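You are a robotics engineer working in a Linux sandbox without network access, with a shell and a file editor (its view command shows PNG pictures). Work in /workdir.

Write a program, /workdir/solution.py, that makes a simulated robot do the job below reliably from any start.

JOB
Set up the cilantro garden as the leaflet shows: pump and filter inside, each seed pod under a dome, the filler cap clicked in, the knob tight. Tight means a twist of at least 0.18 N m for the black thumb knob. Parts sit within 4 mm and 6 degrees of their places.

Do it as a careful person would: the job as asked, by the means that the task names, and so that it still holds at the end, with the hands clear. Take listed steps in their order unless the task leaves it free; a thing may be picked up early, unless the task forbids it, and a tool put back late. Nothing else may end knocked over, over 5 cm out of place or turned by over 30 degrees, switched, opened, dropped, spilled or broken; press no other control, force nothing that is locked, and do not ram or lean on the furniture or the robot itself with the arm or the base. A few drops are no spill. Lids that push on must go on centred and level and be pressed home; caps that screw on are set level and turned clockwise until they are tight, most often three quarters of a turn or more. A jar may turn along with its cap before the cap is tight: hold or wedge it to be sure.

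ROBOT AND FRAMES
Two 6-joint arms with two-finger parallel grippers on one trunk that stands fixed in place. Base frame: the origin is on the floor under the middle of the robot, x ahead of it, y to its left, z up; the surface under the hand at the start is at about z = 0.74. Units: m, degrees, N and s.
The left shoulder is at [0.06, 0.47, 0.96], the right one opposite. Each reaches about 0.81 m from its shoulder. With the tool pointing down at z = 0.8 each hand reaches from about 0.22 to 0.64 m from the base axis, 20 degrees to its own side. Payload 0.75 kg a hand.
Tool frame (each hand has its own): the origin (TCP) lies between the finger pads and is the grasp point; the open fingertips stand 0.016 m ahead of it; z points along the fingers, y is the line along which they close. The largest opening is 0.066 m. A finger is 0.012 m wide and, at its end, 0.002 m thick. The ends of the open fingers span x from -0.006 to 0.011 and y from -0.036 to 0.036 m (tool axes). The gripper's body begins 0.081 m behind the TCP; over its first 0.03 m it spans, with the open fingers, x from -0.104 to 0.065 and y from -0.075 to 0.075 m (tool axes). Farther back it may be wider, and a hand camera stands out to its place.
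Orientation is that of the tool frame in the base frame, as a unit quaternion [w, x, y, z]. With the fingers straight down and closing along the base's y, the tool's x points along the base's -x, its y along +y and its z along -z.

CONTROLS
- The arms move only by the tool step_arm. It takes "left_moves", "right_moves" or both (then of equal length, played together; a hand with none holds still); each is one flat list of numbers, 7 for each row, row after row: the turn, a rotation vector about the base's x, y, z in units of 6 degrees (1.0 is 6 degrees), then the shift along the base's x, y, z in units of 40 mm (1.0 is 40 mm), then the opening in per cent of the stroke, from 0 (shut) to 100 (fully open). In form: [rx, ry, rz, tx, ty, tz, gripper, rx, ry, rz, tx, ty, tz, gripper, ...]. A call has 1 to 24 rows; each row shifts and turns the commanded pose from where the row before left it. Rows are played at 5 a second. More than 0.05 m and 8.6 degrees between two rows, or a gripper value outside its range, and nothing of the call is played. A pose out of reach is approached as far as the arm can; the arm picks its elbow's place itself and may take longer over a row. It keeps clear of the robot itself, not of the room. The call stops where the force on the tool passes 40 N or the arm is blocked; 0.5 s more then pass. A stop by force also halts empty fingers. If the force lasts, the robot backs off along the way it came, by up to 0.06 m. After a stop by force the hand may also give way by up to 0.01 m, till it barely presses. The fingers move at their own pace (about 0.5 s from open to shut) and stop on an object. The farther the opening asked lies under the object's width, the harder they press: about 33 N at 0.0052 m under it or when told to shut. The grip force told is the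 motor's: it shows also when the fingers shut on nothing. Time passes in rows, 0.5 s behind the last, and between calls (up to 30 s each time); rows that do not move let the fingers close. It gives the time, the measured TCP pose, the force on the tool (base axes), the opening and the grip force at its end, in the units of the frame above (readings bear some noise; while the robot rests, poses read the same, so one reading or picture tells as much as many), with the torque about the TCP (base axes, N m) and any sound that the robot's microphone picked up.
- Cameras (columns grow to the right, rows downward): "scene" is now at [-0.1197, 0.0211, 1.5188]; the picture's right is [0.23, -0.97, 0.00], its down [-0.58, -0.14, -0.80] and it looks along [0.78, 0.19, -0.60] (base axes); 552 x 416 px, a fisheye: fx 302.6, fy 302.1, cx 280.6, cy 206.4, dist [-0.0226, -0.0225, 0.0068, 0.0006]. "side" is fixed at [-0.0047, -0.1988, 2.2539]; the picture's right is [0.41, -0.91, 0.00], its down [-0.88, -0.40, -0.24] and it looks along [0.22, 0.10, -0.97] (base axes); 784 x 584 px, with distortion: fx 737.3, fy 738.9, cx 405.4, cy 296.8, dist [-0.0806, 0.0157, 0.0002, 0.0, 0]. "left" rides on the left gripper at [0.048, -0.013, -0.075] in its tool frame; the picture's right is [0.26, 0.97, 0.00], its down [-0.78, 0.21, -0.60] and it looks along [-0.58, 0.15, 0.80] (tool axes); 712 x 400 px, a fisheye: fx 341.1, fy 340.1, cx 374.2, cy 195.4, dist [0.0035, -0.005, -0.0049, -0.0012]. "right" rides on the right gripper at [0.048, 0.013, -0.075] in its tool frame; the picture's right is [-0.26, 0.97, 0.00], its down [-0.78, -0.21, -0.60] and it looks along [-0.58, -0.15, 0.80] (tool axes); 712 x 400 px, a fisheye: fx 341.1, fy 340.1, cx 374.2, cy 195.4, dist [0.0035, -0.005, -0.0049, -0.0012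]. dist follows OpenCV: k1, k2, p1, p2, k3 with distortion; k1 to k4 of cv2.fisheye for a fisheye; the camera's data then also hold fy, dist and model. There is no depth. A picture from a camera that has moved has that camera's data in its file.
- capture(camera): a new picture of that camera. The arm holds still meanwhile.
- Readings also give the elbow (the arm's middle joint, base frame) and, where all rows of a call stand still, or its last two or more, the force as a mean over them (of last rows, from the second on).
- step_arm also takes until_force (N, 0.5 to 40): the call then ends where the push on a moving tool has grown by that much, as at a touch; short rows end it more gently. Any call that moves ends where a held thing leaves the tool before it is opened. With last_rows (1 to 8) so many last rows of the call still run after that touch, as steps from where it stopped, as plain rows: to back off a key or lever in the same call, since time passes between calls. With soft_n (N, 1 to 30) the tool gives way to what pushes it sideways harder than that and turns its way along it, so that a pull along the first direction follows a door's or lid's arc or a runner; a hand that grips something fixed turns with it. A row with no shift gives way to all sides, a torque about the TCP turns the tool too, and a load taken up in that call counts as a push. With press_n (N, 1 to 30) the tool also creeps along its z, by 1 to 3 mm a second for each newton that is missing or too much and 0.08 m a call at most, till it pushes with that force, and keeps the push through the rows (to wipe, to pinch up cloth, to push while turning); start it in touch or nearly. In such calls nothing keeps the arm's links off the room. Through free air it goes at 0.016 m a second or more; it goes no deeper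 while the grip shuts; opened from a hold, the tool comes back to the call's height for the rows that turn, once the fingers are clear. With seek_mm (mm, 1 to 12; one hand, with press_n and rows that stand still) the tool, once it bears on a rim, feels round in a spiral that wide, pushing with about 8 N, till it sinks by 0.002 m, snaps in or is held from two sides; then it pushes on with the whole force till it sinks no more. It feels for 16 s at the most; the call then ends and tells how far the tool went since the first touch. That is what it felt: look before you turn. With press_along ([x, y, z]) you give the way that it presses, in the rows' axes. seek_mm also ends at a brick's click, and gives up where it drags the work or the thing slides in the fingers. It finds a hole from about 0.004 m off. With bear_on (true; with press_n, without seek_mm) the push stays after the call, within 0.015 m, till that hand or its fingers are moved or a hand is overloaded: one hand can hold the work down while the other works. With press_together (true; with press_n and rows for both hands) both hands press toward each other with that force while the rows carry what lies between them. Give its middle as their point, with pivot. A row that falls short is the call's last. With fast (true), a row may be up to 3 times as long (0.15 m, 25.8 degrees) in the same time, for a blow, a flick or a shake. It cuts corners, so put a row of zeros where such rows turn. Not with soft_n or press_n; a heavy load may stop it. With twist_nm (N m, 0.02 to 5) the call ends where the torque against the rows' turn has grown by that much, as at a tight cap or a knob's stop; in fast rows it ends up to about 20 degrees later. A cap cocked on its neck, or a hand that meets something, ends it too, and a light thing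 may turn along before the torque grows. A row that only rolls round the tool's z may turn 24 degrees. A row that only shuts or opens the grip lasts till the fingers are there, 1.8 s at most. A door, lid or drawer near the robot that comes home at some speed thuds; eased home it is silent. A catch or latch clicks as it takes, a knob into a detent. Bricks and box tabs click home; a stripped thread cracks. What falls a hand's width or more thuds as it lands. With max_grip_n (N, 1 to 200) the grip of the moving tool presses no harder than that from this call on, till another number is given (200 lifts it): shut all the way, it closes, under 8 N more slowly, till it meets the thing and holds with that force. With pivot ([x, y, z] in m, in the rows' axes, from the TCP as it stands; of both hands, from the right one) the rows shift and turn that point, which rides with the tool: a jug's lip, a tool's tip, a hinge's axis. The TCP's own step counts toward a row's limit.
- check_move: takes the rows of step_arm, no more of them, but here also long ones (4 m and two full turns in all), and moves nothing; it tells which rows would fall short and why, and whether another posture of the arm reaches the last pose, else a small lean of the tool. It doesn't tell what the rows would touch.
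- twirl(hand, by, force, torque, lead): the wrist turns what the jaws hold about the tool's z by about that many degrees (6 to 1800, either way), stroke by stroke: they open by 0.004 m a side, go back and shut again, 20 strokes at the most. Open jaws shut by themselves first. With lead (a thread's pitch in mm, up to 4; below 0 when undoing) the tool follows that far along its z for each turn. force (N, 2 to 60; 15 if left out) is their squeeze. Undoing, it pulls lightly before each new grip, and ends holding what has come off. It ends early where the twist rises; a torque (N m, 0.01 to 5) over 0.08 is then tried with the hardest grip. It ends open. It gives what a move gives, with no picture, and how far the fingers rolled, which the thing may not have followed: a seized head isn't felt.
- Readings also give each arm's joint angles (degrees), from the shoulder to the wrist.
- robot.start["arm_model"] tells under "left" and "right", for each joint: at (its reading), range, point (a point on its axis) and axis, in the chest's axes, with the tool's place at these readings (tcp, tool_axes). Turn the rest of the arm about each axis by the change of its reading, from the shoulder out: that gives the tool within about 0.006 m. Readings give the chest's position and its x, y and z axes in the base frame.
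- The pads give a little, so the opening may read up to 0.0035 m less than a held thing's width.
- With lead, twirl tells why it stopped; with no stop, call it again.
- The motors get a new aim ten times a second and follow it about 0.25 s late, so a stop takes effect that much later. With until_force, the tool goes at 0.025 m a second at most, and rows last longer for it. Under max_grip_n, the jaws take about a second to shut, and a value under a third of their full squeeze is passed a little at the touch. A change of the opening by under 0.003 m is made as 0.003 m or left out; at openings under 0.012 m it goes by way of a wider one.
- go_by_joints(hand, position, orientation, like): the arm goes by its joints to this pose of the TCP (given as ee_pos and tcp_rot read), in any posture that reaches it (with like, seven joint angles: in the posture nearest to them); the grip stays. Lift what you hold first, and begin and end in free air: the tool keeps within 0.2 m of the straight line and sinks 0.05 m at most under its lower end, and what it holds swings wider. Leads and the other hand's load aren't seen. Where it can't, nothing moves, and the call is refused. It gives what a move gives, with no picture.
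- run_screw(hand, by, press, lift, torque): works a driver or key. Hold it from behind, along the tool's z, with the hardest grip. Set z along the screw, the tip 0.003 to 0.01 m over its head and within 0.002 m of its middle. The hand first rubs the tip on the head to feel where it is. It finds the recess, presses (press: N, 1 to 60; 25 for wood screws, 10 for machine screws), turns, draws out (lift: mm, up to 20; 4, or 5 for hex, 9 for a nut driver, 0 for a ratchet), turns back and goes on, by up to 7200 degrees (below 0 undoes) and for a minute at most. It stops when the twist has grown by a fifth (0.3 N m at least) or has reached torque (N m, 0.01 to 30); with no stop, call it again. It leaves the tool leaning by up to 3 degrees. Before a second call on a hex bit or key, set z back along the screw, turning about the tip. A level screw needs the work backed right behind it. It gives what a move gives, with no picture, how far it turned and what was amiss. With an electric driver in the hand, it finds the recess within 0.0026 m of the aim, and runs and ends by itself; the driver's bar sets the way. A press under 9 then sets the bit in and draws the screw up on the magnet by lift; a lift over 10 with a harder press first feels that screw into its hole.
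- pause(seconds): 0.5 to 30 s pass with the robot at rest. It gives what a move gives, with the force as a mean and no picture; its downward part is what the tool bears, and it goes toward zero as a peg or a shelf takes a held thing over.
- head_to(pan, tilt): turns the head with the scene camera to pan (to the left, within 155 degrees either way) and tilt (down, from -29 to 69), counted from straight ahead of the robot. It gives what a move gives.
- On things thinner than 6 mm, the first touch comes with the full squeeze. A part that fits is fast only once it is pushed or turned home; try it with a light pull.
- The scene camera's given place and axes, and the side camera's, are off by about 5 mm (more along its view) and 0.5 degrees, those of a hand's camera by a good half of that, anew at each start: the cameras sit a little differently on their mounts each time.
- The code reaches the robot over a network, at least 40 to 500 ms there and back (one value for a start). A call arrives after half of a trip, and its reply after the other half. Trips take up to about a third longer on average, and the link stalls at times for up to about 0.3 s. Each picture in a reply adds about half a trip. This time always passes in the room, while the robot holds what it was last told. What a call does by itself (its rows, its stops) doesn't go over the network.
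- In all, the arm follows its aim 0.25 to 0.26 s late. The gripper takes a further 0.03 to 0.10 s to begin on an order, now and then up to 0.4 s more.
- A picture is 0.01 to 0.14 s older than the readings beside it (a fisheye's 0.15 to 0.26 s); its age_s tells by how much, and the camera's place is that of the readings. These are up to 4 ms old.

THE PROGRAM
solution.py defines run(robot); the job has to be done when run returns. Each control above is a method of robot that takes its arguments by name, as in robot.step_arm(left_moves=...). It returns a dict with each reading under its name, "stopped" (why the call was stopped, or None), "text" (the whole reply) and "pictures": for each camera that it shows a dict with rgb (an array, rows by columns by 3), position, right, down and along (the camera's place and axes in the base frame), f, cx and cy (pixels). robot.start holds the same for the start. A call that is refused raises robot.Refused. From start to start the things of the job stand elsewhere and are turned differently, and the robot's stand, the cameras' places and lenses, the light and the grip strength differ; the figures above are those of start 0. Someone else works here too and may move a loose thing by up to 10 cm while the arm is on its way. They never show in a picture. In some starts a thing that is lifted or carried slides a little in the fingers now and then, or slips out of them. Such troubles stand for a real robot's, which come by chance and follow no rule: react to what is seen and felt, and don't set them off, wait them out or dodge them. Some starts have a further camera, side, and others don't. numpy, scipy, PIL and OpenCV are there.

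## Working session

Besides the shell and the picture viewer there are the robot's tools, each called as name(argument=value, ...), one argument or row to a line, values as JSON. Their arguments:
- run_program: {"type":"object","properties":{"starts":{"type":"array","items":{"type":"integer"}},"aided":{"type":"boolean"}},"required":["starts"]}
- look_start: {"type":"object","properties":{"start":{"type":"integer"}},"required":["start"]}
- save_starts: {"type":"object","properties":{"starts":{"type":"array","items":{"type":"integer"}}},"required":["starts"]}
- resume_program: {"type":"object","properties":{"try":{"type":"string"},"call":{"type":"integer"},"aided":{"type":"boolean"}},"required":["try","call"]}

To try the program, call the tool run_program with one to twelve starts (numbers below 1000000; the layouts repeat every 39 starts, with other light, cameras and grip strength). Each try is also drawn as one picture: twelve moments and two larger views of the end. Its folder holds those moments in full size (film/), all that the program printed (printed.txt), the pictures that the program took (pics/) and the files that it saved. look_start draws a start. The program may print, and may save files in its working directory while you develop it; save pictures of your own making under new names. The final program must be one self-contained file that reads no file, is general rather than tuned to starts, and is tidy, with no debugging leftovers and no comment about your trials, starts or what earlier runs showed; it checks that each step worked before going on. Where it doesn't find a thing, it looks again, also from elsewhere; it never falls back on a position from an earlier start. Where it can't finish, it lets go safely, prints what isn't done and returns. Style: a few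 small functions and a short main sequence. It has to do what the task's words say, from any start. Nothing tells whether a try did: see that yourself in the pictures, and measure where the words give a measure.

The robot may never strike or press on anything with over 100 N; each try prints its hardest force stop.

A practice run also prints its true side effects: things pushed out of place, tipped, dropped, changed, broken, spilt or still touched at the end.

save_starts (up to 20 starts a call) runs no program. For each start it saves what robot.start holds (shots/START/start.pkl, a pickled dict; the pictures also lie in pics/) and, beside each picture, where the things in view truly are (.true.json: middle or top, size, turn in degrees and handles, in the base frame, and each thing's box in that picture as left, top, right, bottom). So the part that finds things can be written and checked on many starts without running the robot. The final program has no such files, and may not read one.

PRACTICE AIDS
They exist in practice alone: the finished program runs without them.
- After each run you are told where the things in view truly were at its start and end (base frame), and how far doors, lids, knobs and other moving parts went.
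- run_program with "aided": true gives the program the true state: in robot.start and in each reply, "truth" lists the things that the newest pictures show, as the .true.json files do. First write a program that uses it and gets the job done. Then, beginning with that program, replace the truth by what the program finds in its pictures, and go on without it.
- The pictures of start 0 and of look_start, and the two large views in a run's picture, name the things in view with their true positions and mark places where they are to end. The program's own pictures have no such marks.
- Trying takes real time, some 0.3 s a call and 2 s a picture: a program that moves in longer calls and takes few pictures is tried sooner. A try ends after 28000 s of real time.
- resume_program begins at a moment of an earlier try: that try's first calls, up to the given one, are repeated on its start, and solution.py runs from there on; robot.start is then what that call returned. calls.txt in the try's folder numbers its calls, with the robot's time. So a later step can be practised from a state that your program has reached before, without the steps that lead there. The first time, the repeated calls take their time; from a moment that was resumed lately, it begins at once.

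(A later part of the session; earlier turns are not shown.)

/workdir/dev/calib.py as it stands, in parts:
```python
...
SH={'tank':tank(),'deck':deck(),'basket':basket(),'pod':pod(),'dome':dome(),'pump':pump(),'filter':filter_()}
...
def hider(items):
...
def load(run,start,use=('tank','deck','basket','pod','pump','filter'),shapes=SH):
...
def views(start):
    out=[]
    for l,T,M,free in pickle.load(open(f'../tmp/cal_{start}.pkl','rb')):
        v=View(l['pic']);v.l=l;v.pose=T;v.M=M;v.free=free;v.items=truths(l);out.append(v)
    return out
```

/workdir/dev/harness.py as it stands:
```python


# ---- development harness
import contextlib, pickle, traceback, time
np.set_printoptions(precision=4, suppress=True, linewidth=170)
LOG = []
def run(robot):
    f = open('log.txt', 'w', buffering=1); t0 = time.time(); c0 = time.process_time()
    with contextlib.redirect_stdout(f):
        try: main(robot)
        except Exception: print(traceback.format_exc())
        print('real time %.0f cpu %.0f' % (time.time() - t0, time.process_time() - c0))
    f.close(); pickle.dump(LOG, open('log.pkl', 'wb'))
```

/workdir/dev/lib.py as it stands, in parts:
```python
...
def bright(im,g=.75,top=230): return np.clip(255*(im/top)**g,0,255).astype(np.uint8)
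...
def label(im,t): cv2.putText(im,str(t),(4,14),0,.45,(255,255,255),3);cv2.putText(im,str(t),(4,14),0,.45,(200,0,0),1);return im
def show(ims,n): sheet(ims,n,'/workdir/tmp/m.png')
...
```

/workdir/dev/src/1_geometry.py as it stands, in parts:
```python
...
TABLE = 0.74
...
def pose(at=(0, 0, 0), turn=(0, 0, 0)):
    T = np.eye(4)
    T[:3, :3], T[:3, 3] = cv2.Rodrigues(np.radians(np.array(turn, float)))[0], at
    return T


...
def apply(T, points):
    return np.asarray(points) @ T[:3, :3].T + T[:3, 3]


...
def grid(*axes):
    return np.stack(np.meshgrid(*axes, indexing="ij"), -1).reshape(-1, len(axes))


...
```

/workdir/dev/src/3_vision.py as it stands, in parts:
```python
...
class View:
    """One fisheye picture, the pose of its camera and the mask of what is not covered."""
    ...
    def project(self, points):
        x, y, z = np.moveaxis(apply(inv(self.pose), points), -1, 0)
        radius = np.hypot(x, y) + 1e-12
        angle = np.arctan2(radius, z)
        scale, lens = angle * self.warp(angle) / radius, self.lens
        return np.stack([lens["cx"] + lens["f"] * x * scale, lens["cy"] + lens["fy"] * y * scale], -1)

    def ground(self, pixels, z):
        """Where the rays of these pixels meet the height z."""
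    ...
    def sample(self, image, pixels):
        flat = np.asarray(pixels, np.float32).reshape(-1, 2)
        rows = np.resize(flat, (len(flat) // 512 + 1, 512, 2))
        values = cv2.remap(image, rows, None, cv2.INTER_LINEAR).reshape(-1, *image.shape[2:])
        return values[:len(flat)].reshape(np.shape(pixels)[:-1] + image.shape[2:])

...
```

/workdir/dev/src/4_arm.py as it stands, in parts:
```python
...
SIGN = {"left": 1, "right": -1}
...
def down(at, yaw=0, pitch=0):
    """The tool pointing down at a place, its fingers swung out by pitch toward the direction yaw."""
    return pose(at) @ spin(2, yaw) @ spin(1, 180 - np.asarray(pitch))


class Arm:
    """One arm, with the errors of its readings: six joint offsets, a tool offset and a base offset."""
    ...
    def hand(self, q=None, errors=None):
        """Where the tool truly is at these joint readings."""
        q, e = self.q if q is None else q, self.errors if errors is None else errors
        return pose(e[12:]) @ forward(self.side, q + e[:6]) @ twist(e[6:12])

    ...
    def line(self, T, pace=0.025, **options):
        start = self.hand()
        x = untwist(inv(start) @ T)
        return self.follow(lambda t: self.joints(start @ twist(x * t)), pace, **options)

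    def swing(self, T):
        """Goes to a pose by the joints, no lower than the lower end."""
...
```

```bash
cd /workdir/dev; . ~/.env; cat > /tmp/a.py <<'E'
from lib import *
ims=[]
for r in ['010_start4','012_start2','012_start5','012_start6','012_start7','012_start47']:
    L=pickle.load(open(f'../runs/{r}/log.pkl','rb'))
    l=[l for l in L if l['tag']=='scene'][0]
    ims.append(label(cv2.resize(bright(l['pic']['rgb'])[60:330,30:530],None,fx=1.8,fy=1.8,interpolation=cv2.INTER_CUBIC),r))
show(ims,2)
E
cp /tmp/a.py a.py; python a.py
```

```text
(no output)
```

View /workdir/tmp/m.png

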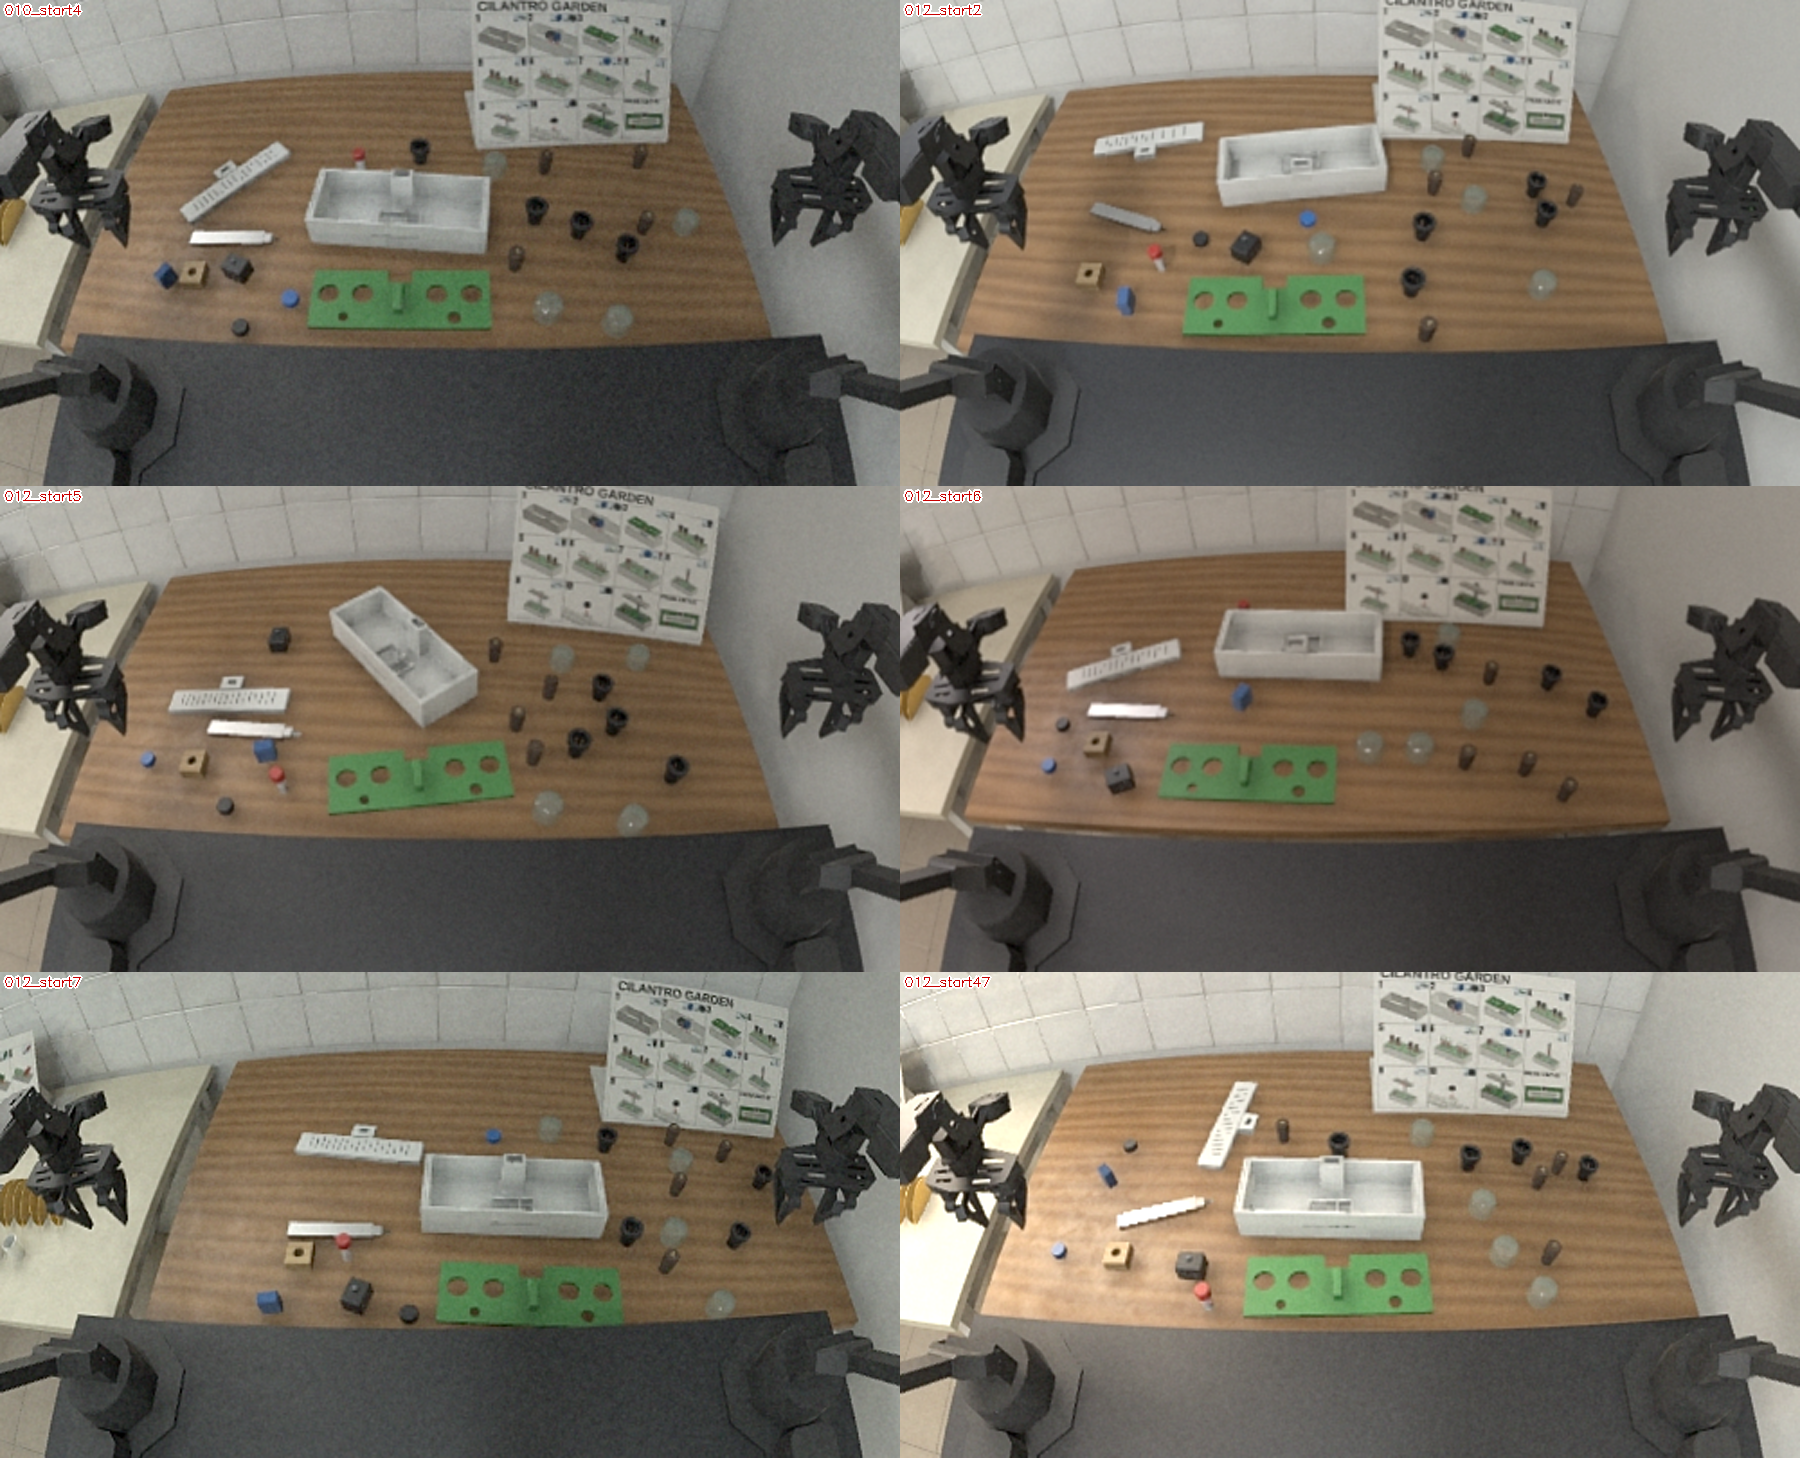

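```bash
cd /workdir/dev; . ~/.env; cat > a.py <<'E'
from calib import *
import json
for s in range(12):
    d={}
    for f in glob.glob(f'../shots/{s}/**/*.true.json',recursive=True):
        j=json.load(open(f))
        for t in (j if isinstance(j,list) else j.get('things',j.get('truth'))):
            if t['name'] in('garden tank','green deck'): d[t['name']]=(np.round(t['centre'][:2],2),round(t['yaw']))
    print(s,d)
def tones(v):
    px=grid(np.arange(v.height),np.arange(v.width))[:,::-1];g=v.ground(px,TABLE).reshape(v.height,v.width,3)
    on=(v.free>0)&(g[...,0]>.24)&(g[...,0]<.7)&(np.abs(g[...,1])<.5)
    lg=np.log(v.soft+8);warm=lg[...,0]-lg[...,2]
    m=np.median(warm[on&(warm>np.percentile(warm[on],40))]);wood=on&(np.abs(warm-m)<.25)
    w=wood.astype(np.float32)[...,None];bl=lambda x:cv2.blur(cv2.blur(x,(61,61)),(61,61))
    bg=(bl(lg*w)+1e-3*np.median(lg[wood],0))/(bl(w)[...,None]+1e-3)
    d=lg-bg;return np.stack([d[...,0]-d[...,1],d[...,1]-d[...,2],d[...,1]],-1),np.median(lg[wood],0)
S={}
for st in (4,2,5,6,7,47,48,9):
    for v in views(st):
        f,m=tones(v)
        for n,T in v.items:
            h=hider([(SH[m],U) for m,U in v.items if U is not T]);P=apply(T,SH[n].skin[::len(SH[n].skin)//100]);
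            P=P[~h(P,v.pose[:3,3])];uv=v.project(P);uv=uv[v.sample(v.free,uv)>0] if len(uv) else uv
            if len(uv)>70: S.setdefault(n,[]).append(np.median(v.sample(f,uv),0))
    print(st,np.exp(m)-8)
for n,x in S.items(): print(n,len(x),np.percentile(x,[3,50,97],axis=0).T.round(2).tolist())
E
python a.py
```

```text
0 {'garden tank': (array([0.57, 0.01]), 179), 'green deck': (array([0.28, 0.04]), -87)}
1 {'garden tank': (array([0.57, 0.01]), 8), 'green deck': (array([ 0.34, -0.02]), -87)}
2 {'garden tank': (array([0.59, 0.08]), 97), 'green deck': (array([0.3 , 0.11]), -88)}
3 {'garden tank': (array([ 0.62, -0.08]), -171), 'green deck': (array([ 0.35, -0.13]), -95)}
4 {'garden tank': (array([0.47, 0.08]), -95), 'green deck': (array([0.31, 0.08]), -90)}
5 {'garden tank': (array([0.58, 0.1 ]), -142), 'green deck': (array([0.33, 0.06]), -83)}
6 {'garden tank': (array([0.61, 0.09]), 87), 'green deck': (array([0.34, 0.16]), -91)}
7 {'garden tank': (array([ 0.45, -0.11]), -93), 'green deck': (array([ 0.28, -0.12]), -94)}
8 {'garden tank': (array([0.45, 0.04]), -92), 'green deck': (array([0.3 , 0.02]), -88)}
9 {'garden tank': (array([0.43, 0.03]), -90), 'green deck': (array([0.25, 0.03]), -95)}
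10 {'garden tank': (array([0.54, 0.09]), -8), 'green deck': (array([0.29, 0.03]), -89)}
11 {'garden tank': (array([0.5 , 0.04]), 3), 'green deck': (array([0.23, 0.  ]), -86)}
4 [118.567   89.409   63.3744]
2 [116.0709  86.5889  61.114 ]
5 [114.4952  85.1666  60.0609]
6 [120.6248  88.8962  60.7765]
7 [134.804  102.4669  75.3423]
47 [147.1945 113.1787  79.1168]
48 [131.9575  99.8132  72.5114]
9 [108.3818  80.9581  56.4493]
pump 48 [[-0.26, -0.18, 0.02], [-0.31, -0.25, -0.0], [-0.67, -0.47, -0.17]]
filter 35 [[-0.55, -0.37, -0.28], [-0.66, -0.51, -0.39], [-0.85, -0.45, 0.05]]
basket 159 [[-0.25, -0.16, -0.1], [-0.32, -0.25, -0.15], [-1.0, -0.8, -0.52]]
tank 58 [[-0.27, -0.25, -0.09], [-0.3, -0.27, -0.07], [0.13, 0.6, 0.73]]
pod 164 [[-0.07, -0.05, -0.01], [-0.16, -0.12, -0.03], [-0.62, -0.45, -0.25]]
dome 179 [[-0.27, -0.23, -0.17], [-0.21, -0.19, -0.11], [0.12, 0.28, 0.5]]
deck 14 [[-0.73, -0.65, -0.53], [0.11, 0.15, 0.19], [0.34, 0.38, 0.5]]
```

View /workdir/runs/012_start6/pics/000_side.png

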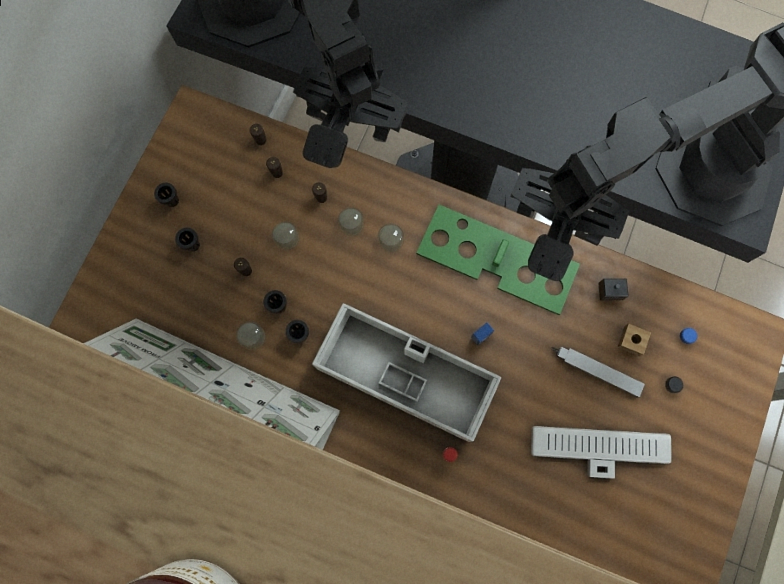

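```bash
cd /workdir; cat > /tmp/main.py <<'E'
def main(robot):
    A={s:Arm(robot,s) for s in SIGN}
    a=A['right']
    for x,y in ((.11,-.15),(.16,-.15),(.2,-.15),(.22,-.15),(.24,-.15),(.26,-.15)):
      for yaw in (90,0):
        a.swing(down((x,y,.93),yaw))
        r=robot.check_move(right_moves=[0,0,0,0,0,-.2,100]*22)
        print(x,y,yaw,a.hand()[:3,3],r['text'][:420])
    a.swing(down((.11,-.15,.93),90))
    print(a.line(down((.11,-.15,.8),90),.005,until_force=6),a.hand()[:3,3],a.reply['text'][:700])
    a.line(down((.11,-.15,.93),90))
E
cat dev/src/1_geometry.py dev/src/4_arm.py /tmp/main.py dev/harness.py > solution.py
```

```text
(no output)
```

run_program(
  starts=[6],
  aided=true,
)

```text
start 6: the program ran to its end; ended at 60 s after 28 calls; force stops 0; side effects: none; picture: runs/013_start6/film.png
truly, at the start (base frame, m): garden tank middle [0.613, 0.088, 0.78], turned 87.0 degrees; water pump middle [0.321, 0.383, 0.762], turned 113.0 degrees; blue filter middle [0.493, 0.187, 0.759], turned -118.0 degrees; green deck middle [0.344, 0.164, 0.755], turned -91.0 degrees; net basket middle [0.586, -0.18, 0.762], turned -86.0 degrees; cilantro seed pod middle [0.294, -0.358, 0.764], turned 51.0 degrees; clear dome middle [0.387, -0.038, 0.759], turned 17.0 degrees; net basket middle [0.62, -0.12, 0.762], turned -176.0 degrees; cilantro seed pod middle [0.345, -0.297, 0.764], turned 44.0 degrees; clear dome middle [0.459, -0.223, 0.759], turned 138.0 degrees; net basket middle [0.476, -0.464, 0.762], turned -174.0 degrees; cilantro seed pod middle [0.548, -0.266, 0.764], turned 85.0 degrees; clear dome middle [0.658, -0.201, 0.759], turned -174.0 degrees; net basket middle [0.541, -0.384, 0.762], turned -30.0 degrees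; cilantro seed pod middle [0.36, -0.195, 0.764], turned -148.0 degrees; clear dome middle [0.386, -0.12, 0.759], turned -70.0 degrees
truly, at the end (base frame, m): garden tank middle [0.613, 0.088, 0.78], turned 87.0 degrees; water pump middle [0.321, 0.383, 0.762], turned 113.0 degrees; blue filter middle [0.493, 0.187, 0.759], turned -118.0 degrees; green deck middle [0.344, 0.164, 0.755], turned -91.0 degrees; net basket middle [0.586, -0.18, 0.762], turned -86.0 degrees; cilantro seed pod middle [0.294, -0.358, 0.764], turned 51.0 degrees; clear dome middle [0.387, -0.038, 0.759], turned 17.0 degrees; net basket middle [0.62, -0.12, 0.762], turned -176.0 degrees; cilantro seed pod middle [0.345, -0.297, 0.764], turned 44.0 degrees; clear dome middle [0.459, -0.223, 0.759], turned 138.0 degrees; net basket middle [0.476, -0.464, 0.762], turned -174.0 degrees; cilantro seed pod middle [0.548, -0.266, 0.764], turned 85.0 degrees; clear dome middle [0.658, -0.201, 0.759], turned -174.0 degrees; net basket middle [0.541, -0.384, 0.762], turned -30.0 degrees; cilantro seed pod middle [0.36, -0.195, 0.764], turned -148.0 degrees; clear dome middle [0.386, -0.12, 0.759], turned -70.0 degrees
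```

```bash
cd /workdir; cut -c1-330 runs/013_start6/log.txt
```

```text
0.11 -0.15 90 [ 0.1099 -0.1525  0.9355] right hand would fall short: row 12, 13, 14, 15, 16, 17, 18, 19, 20, 21, 22 (row 12: the arm would meet the robot's body; short by 0.008 m and 0.0 degrees; no clear posture reaches the last pose from here)
0.11 -0.15 0 [ 0.1093 -0.1533  0.9241] right hand would fall short: row 10, 11, 12, 13, 14, 15, 16, 17, 18, 19, 20, 21, 22 (row 10: the arm would meet the robot's body; short by 0.005 m and 0.0 degrees; no clear posture reaches the last pose from here)
0.16 -0.15 90 [ 0.1587 -0.1474  0.9315] right hand would fall short: row 11, 12, 13, 14, 15, 16, 17, 18, 19, 20, 21, 22 (row 11: the arm would meet the robot's body; short by 0.003 m and 0.0 degrees; no clear posture reaches the last pose from here)
0.16 -0.15 0 [ 0.1611 -0.1497  0.9331] right hand would fall short: row 12, 13, 14, 15, 16, 17, 18, 19, 20, 21, 22 (row 12: the arm would meet the robot's body; short by 0.008 m and 0.0 degrees; no clear posture reaches the last pose from here)
0.2 -0.15 90 [ 0.1989 -0.1505  0.9273] right hand would fall short: row 11, 12, 13, 14, 15, 16, 17, 18, 19, 20, 21, 22 (row 11: the arm would meet the robot's body; short by 0.008 m and 0.0 degrees; no clear posture reaches the last pose from here)
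0.2 -0.15 0 [ 0.2004 -0.1518  0.9311] right hand would fall short: row 19, 20, 21, 22 (row 19: the arm would meet the robot's body; short by 0.007 m and 0.0 degrees; no clear posture reaches the last pose from here; it does with the tool turned by [-11.0, 11.0, 0.0] degrees about the base axes)
0.22 -0.15 90 [ 0.2192 -0.1488  0.9277] right hand would fall short: row 15, 16, 17, 18, 19, 20, 21, 22 (row 15: the arm would meet the robot's body; short by 0.008 m and 0.0 degrees; no clear posture reaches the last pose from here; it does with the tool turned by [0.0, 15.0, 0.0] degrees about the base axes)
0.22 -0.15 0 [ 0.2206 -0.1511  0.9328] every row is in reach
0.24 -0.15 90 [ 0.2402 -0.1487  0.9279] right hand would fall short: row 22 (row 22: the arm would meet the robot's body; short by 0.004 m and 0.0 degrees; no clear posture reaches the last pose from here; it does with the tool turned by [-11.0, 11.0, 0.0] degrees about the base axes)
0.24 -0.15 0 [ 0.2403 -0.151   0.9328] every row is in reach
0.26 -0.15 90 [ 0.2589 -0.1481  0.9276] every row is in reach
0.26 -0.15 0 [ 0.2608 -0.1513  0.9315] every row is in reach
None [ 0.1111 -0.1507  0.852 ] clock: 57.9
left_ee_pos: [0.3608, 0.2123, 1.0328]
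left_tcp_rot: [-0.005, 0.001, 1.0, 0.007]
left_force: [-0.5, 0.4, 1.5]
left_torque: [0.02, 0.01, 0.03]
left_finger_gap: 0.066
left_grip_force: 0.1
left_joint angles: [40.7, 7.9, 0.0, 85.3, -0.2, 87.9, 40.5]
left_elbow: [0.1359, 0.4048, 1.2489]
right_ee_pos: [0.1111, -0.1507, 0.852]
right_tcp_rot: [-0.007, -0.706, 0.708, 0.0]
right_force: [-0.3, -0.1, 1.3]
right_torque: [-0.02, 0.02, 0.06]
right_finger_gap: 0.066
right_grip_force: 0.1
right_joint angles: [80.6, 7.8, 0.0, 123.3, 0.7, 49.6, -9.8]
right_elbow: [0.076, -0.3721, 1.2488]
right hand out of reach, approached as far as the arm can: row 1 (row 1: the arm would meet the robot's body; sho
real time 69 cpu 0
```

```bash
cd /workdir/dev; . ~/.env; cat > a.py <<'E'
from calib import *
TONES=[("wood",0,0,0),("wood",0,-.02,-.25),("wood",-.06,-.05,.2),("wood",.02,.03,-.45),
("white",-.26,-.3,.65),("white",-.26,-.32,.3),("white",-.28,-.3,1.),("clear",-.21,-.17,.25),("dark",-.2,-.28,-.55),("dark",-.16,-.22,-1.),("brown",-.05,-.13,-.5),
("green",-.65,.15,.38),("green",-.5,.12,0),("blue",-.55,-.75,0),("blue",-.42,-.55,-.5),("red",.7,-.25,-.4),("tan",-.08,.17,.4)]
COL=dict(wood=(200,150,100),white=(255,255,255),clear=(0,255,255),dark=(0,0,0),brown=(120,40,0),green=(0,200,0),blue=(0,0,255),red=(255,0,0),tan=(255,255,0))
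def tones(v):
    px=grid(np.arange(v.height),np.arange(v.width))[:,::-1];g=v.ground(px,TABLE).reshape(v.height,v.width,3)
    on=(v.free>0)&(g[...,0]>.24)&(g[...,0]<.7)&(np.abs(g[...,1])<.5)
    lg=np.log(v.soft+8);warm=lg[...,0]-lg[...,2]
    m=np.median(warm[on&(warm>np.percentile(warm[on],40))]);wood=(v.free>0)&(np.abs(warm-m)<.22)
    w=wood.astype(np.float32)[...,None];bl=lambda x:cv2.blur(cv2.blur(x,(61,61)),(61,61))
    bg=(bl(lg*w)+1e-3*np.median(lg[wood&on],0))/(bl(w)[...,None]+1e-3)
    d=lg-bg;return np.stack([d[...,0]-d[...,1],d[...,1]-d[...,2],d[...,1]],-1)
def lab(v):
    f=tones(v);P=np.array([t[1:] for t in TONES],np.float32)
    k=(((f[:,:,None]-P)*[1,1,.4])**2).sum(-1).argmin(-1);return np.array([COL[t[0]] for t in TONES],np.uint8)[k]
ims=[]
for r in ['012_start2','012_start47','012_start6']:
    L=pickle.load(open(f'../runs/{r}/log.pkl','rb'))
    v=View([l for l in L if l['tag']=='scene'][0]['pic']);ims.append(cv2.resize(lab(v)[50:330,30:530],(712,400),interpolation=0))
    V=views(int(r[9:]));ims+=[lab(V[2])*V[2].free[...,None],lab(V[9])*V[9].free[...,None]]
show(ims,3)
E
python a.py
```

```text
(no output)
```

View /workdir/tmp/m.png

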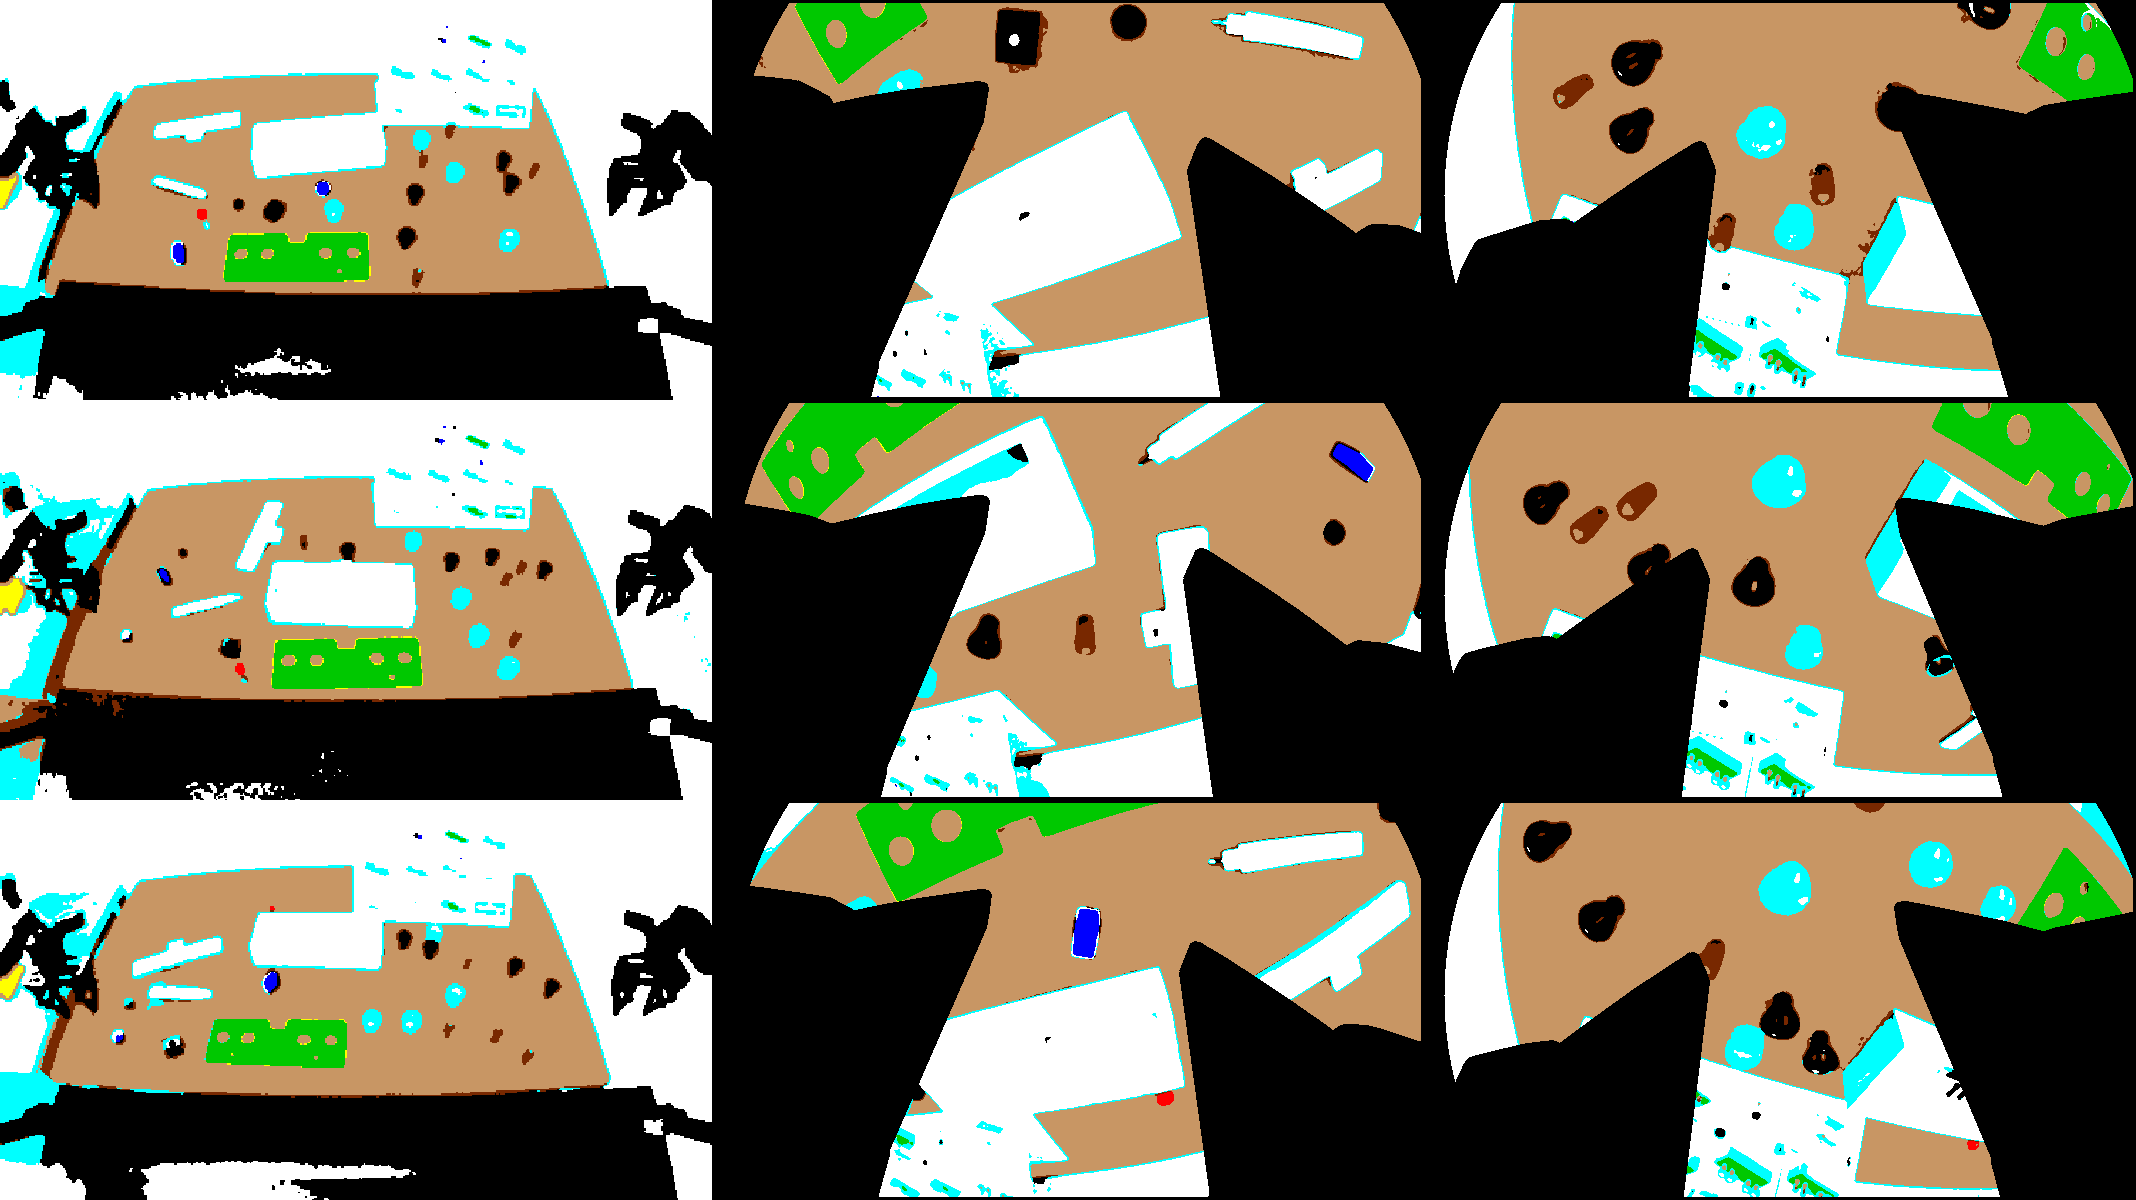

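```bash
cd /workdir/dev; . ~/.env; sed -i '/^ims=\[\]/,$d' a.py; cat >> a.py <<'E'
for r,b,c in [('010_start4',(138,212),(191,225)),('012_start2',(135,213),(257,181)),('012_start5',(137,214),(112,212)),('012_start6',(139,204),(113,215)),('012_start7',(196,217),(304,152)),('012_start47',(150,217),(118,215))]:
    L=pickle.load(open(f'../runs/{r}/log.pkl','rb'))
    v=View([l for l in L if l['tag']=='scene'][0]['pic']);f=tones(v)
    print(r,'block',f[b[1]-3,b[0]+4].round(2),f[b[1]-1,b[0]-4].round(2),f[b[1]+5,b[0]].round(2),'cap',f[c[1]-1,c[0]].round(2),f[c[1]+2,c[0]].round(2))
    p=v.ground(b,.755)+[0,0,.009];q=v.ground(c,.755)
    for w in views(int(r[9:]))[:7]:
        uv=w.project(np.array([p+[.014,0,0],p+[-.014,0,0],q]));ok=w.sample(w.free,uv)>0
        if ok.any(): print('    ',w.sample(tones(w).astype(np.float32),uv)[ok].round(2).tolist() and np.round(w.sample(tones(w).astype(np.float32),uv).astype(float)*ok[:,None],2).tolist())
E
python a.py
```

```text
010_start4 block [-0.05 -0.01  0.18] [-0.02  0.07 -0.11] [-0.02  0.11 -0.17] cap [-0.59 -0.73  0.1 ] [-0.59 -0.71  0.08]
     [[0.02, -0.05, -0.13], [0.08, 0.21, -1.1], [-0.0, -0.0, -0.0]]
     [[0.04, 0.0, -0.31], [0.07, 0.08, -1.27], [0.0, 0.0, 0.0]]
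     [[-0.0, -0.06, -0.01], [0.08, 0.33, -1.14], [-0.14, -0.34, -0.24]]
     [[0.02, -0.0, -0.06], [-0.03, 0.08, -0.35], [-0.1, -0.22, 0.0]]
012_start2 block [-0.08 -0.02  0.26] [-0.07 -0.01  0.16] [-0.04  0.06 -0.05] cap [-0.83 -0.86  0.06] [-0.72 -0.83 -0.03]
     [[0.02, -0.02, -0.22], [-0.07, 0.01, 0.31], [-0.0, -0.0, -0.0]]
     [[-0.0, -0.01, -0.16], [0.0, 0.0, 0.0], [-0.0, -0.0, -0.0]]
     [[0.02, 0.0, -0.1], [-0.08, -0.01, 0.29], [-0.26, -0.51, -0.05]]
     [[0.02, -0.0, -0.04], [-0.1, -0.05, 0.42], [-0.42, -0.66, 0.02]]
     [[0.0, 0.0, 0.0], [0.0, 0.0, 0.0], [-0.5, -0.69, -0.1]]
     [[0.0, 0.0, 0.0], [0.0, 0.0, 0.0], [-0.33, -0.56, -0.29]]
012_start5 block [-0.06  0.01  0.27] [-0.05  0.02  0.12] [ 0.01  0.14 -0.21] cap [-0.4  -0.55  0.15] [-0.4  -0.58 -0.45]
     [[-0.0, -0.06, -0.15], [-0.02, 0.04, -0.05], [-0.0, -0.0, 0.0]]
     [[0.02, 0.02, -0.35], [0.0, 0.0, 0.0], [-0.71, -0.76, 0.0]]
     [[-0.01, -0.06, -0.08], [0.01, 0.1, -0.37], [-0.52, -0.63, 0.09]]
     [[0.01, 0.01, 0.08], [-0.03, 0.03, -0.18], [0.0, 0.0, 0.0]]
012_start6 block [-0.1  -0.05  0.21] [-0.09 -0.05  0.18] [ 0.    0.14 -0.43] cap [-0.39 -0.55  0.19] [-0.42 -0.58 -0.34]
     [[-0.01, 0.03, 0.26], [-0.04, 0.03, 0.34], [-0.0, -0.0, -0.0]]
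     [[-0.03, 0.02, 0.3], [-0.04, 0.04, 0.3], [-0.78, -0.79, 0.03]]
     [[-0.05, 0.01, 0.3], [-0.06, 0.02, 0.33], [-0.82, -0.81, -0.02]]
     [[-0.08, 0.0, 0.4], [-0.08, 0.0, 0.45], [-0.79, -0.82, 0.02]]
012_start7 block [-0.07  0.    0.42] [-0.06  0.06  0.17] [-0.03  0.08  0.02] cap [-0.72 -0.81 -0.02] [-0.43 -0.63 -0.41]
     [[-0.06, 0.0, 0.45], [0.0, 0.0, 0.0], [-0.0, -0.0, -0.0]]
     [[0.0, 0.0, 0.0], [0.0, 0.0, 0.0], [-0.68, -0.79, 0.06]]
     [[-0.04, 0.01, 0.37], [-0.05, 0.01, 0.39], [0.0, 0.0, 0.0]]
     [[-0.05, 0.01, 0.36], [-0.06, 0.01, 0.38], [-0.0, -0.0, 0.0]]
     [[0.0, 0.0, 0.0], [0.0, 0.0, 0.0], [-0.65, -0.76, 0.1]]
012_start47 block [-0.06  0.01  0.33] [-0.04  0.02  0.21] [-0.01  0.09 -0.24] cap [-0.28 -0.42  0.15] [-0.27 -0.44 -0.64]
     [[-0.03, 0.01, 0.28], [-0.04, -0.0, 0.34], [-0.0, -0.0, -0.0]]
     [[-0.02, 0.03, 0.25], [-0.04, 0.02, 0.33], [-0.39, -0.55, 0.11]]
     [[-0.05, 0.01, 0.27], [-0.06, 0.0, 0.33], [0.0, 0.0, 0.0]]
```

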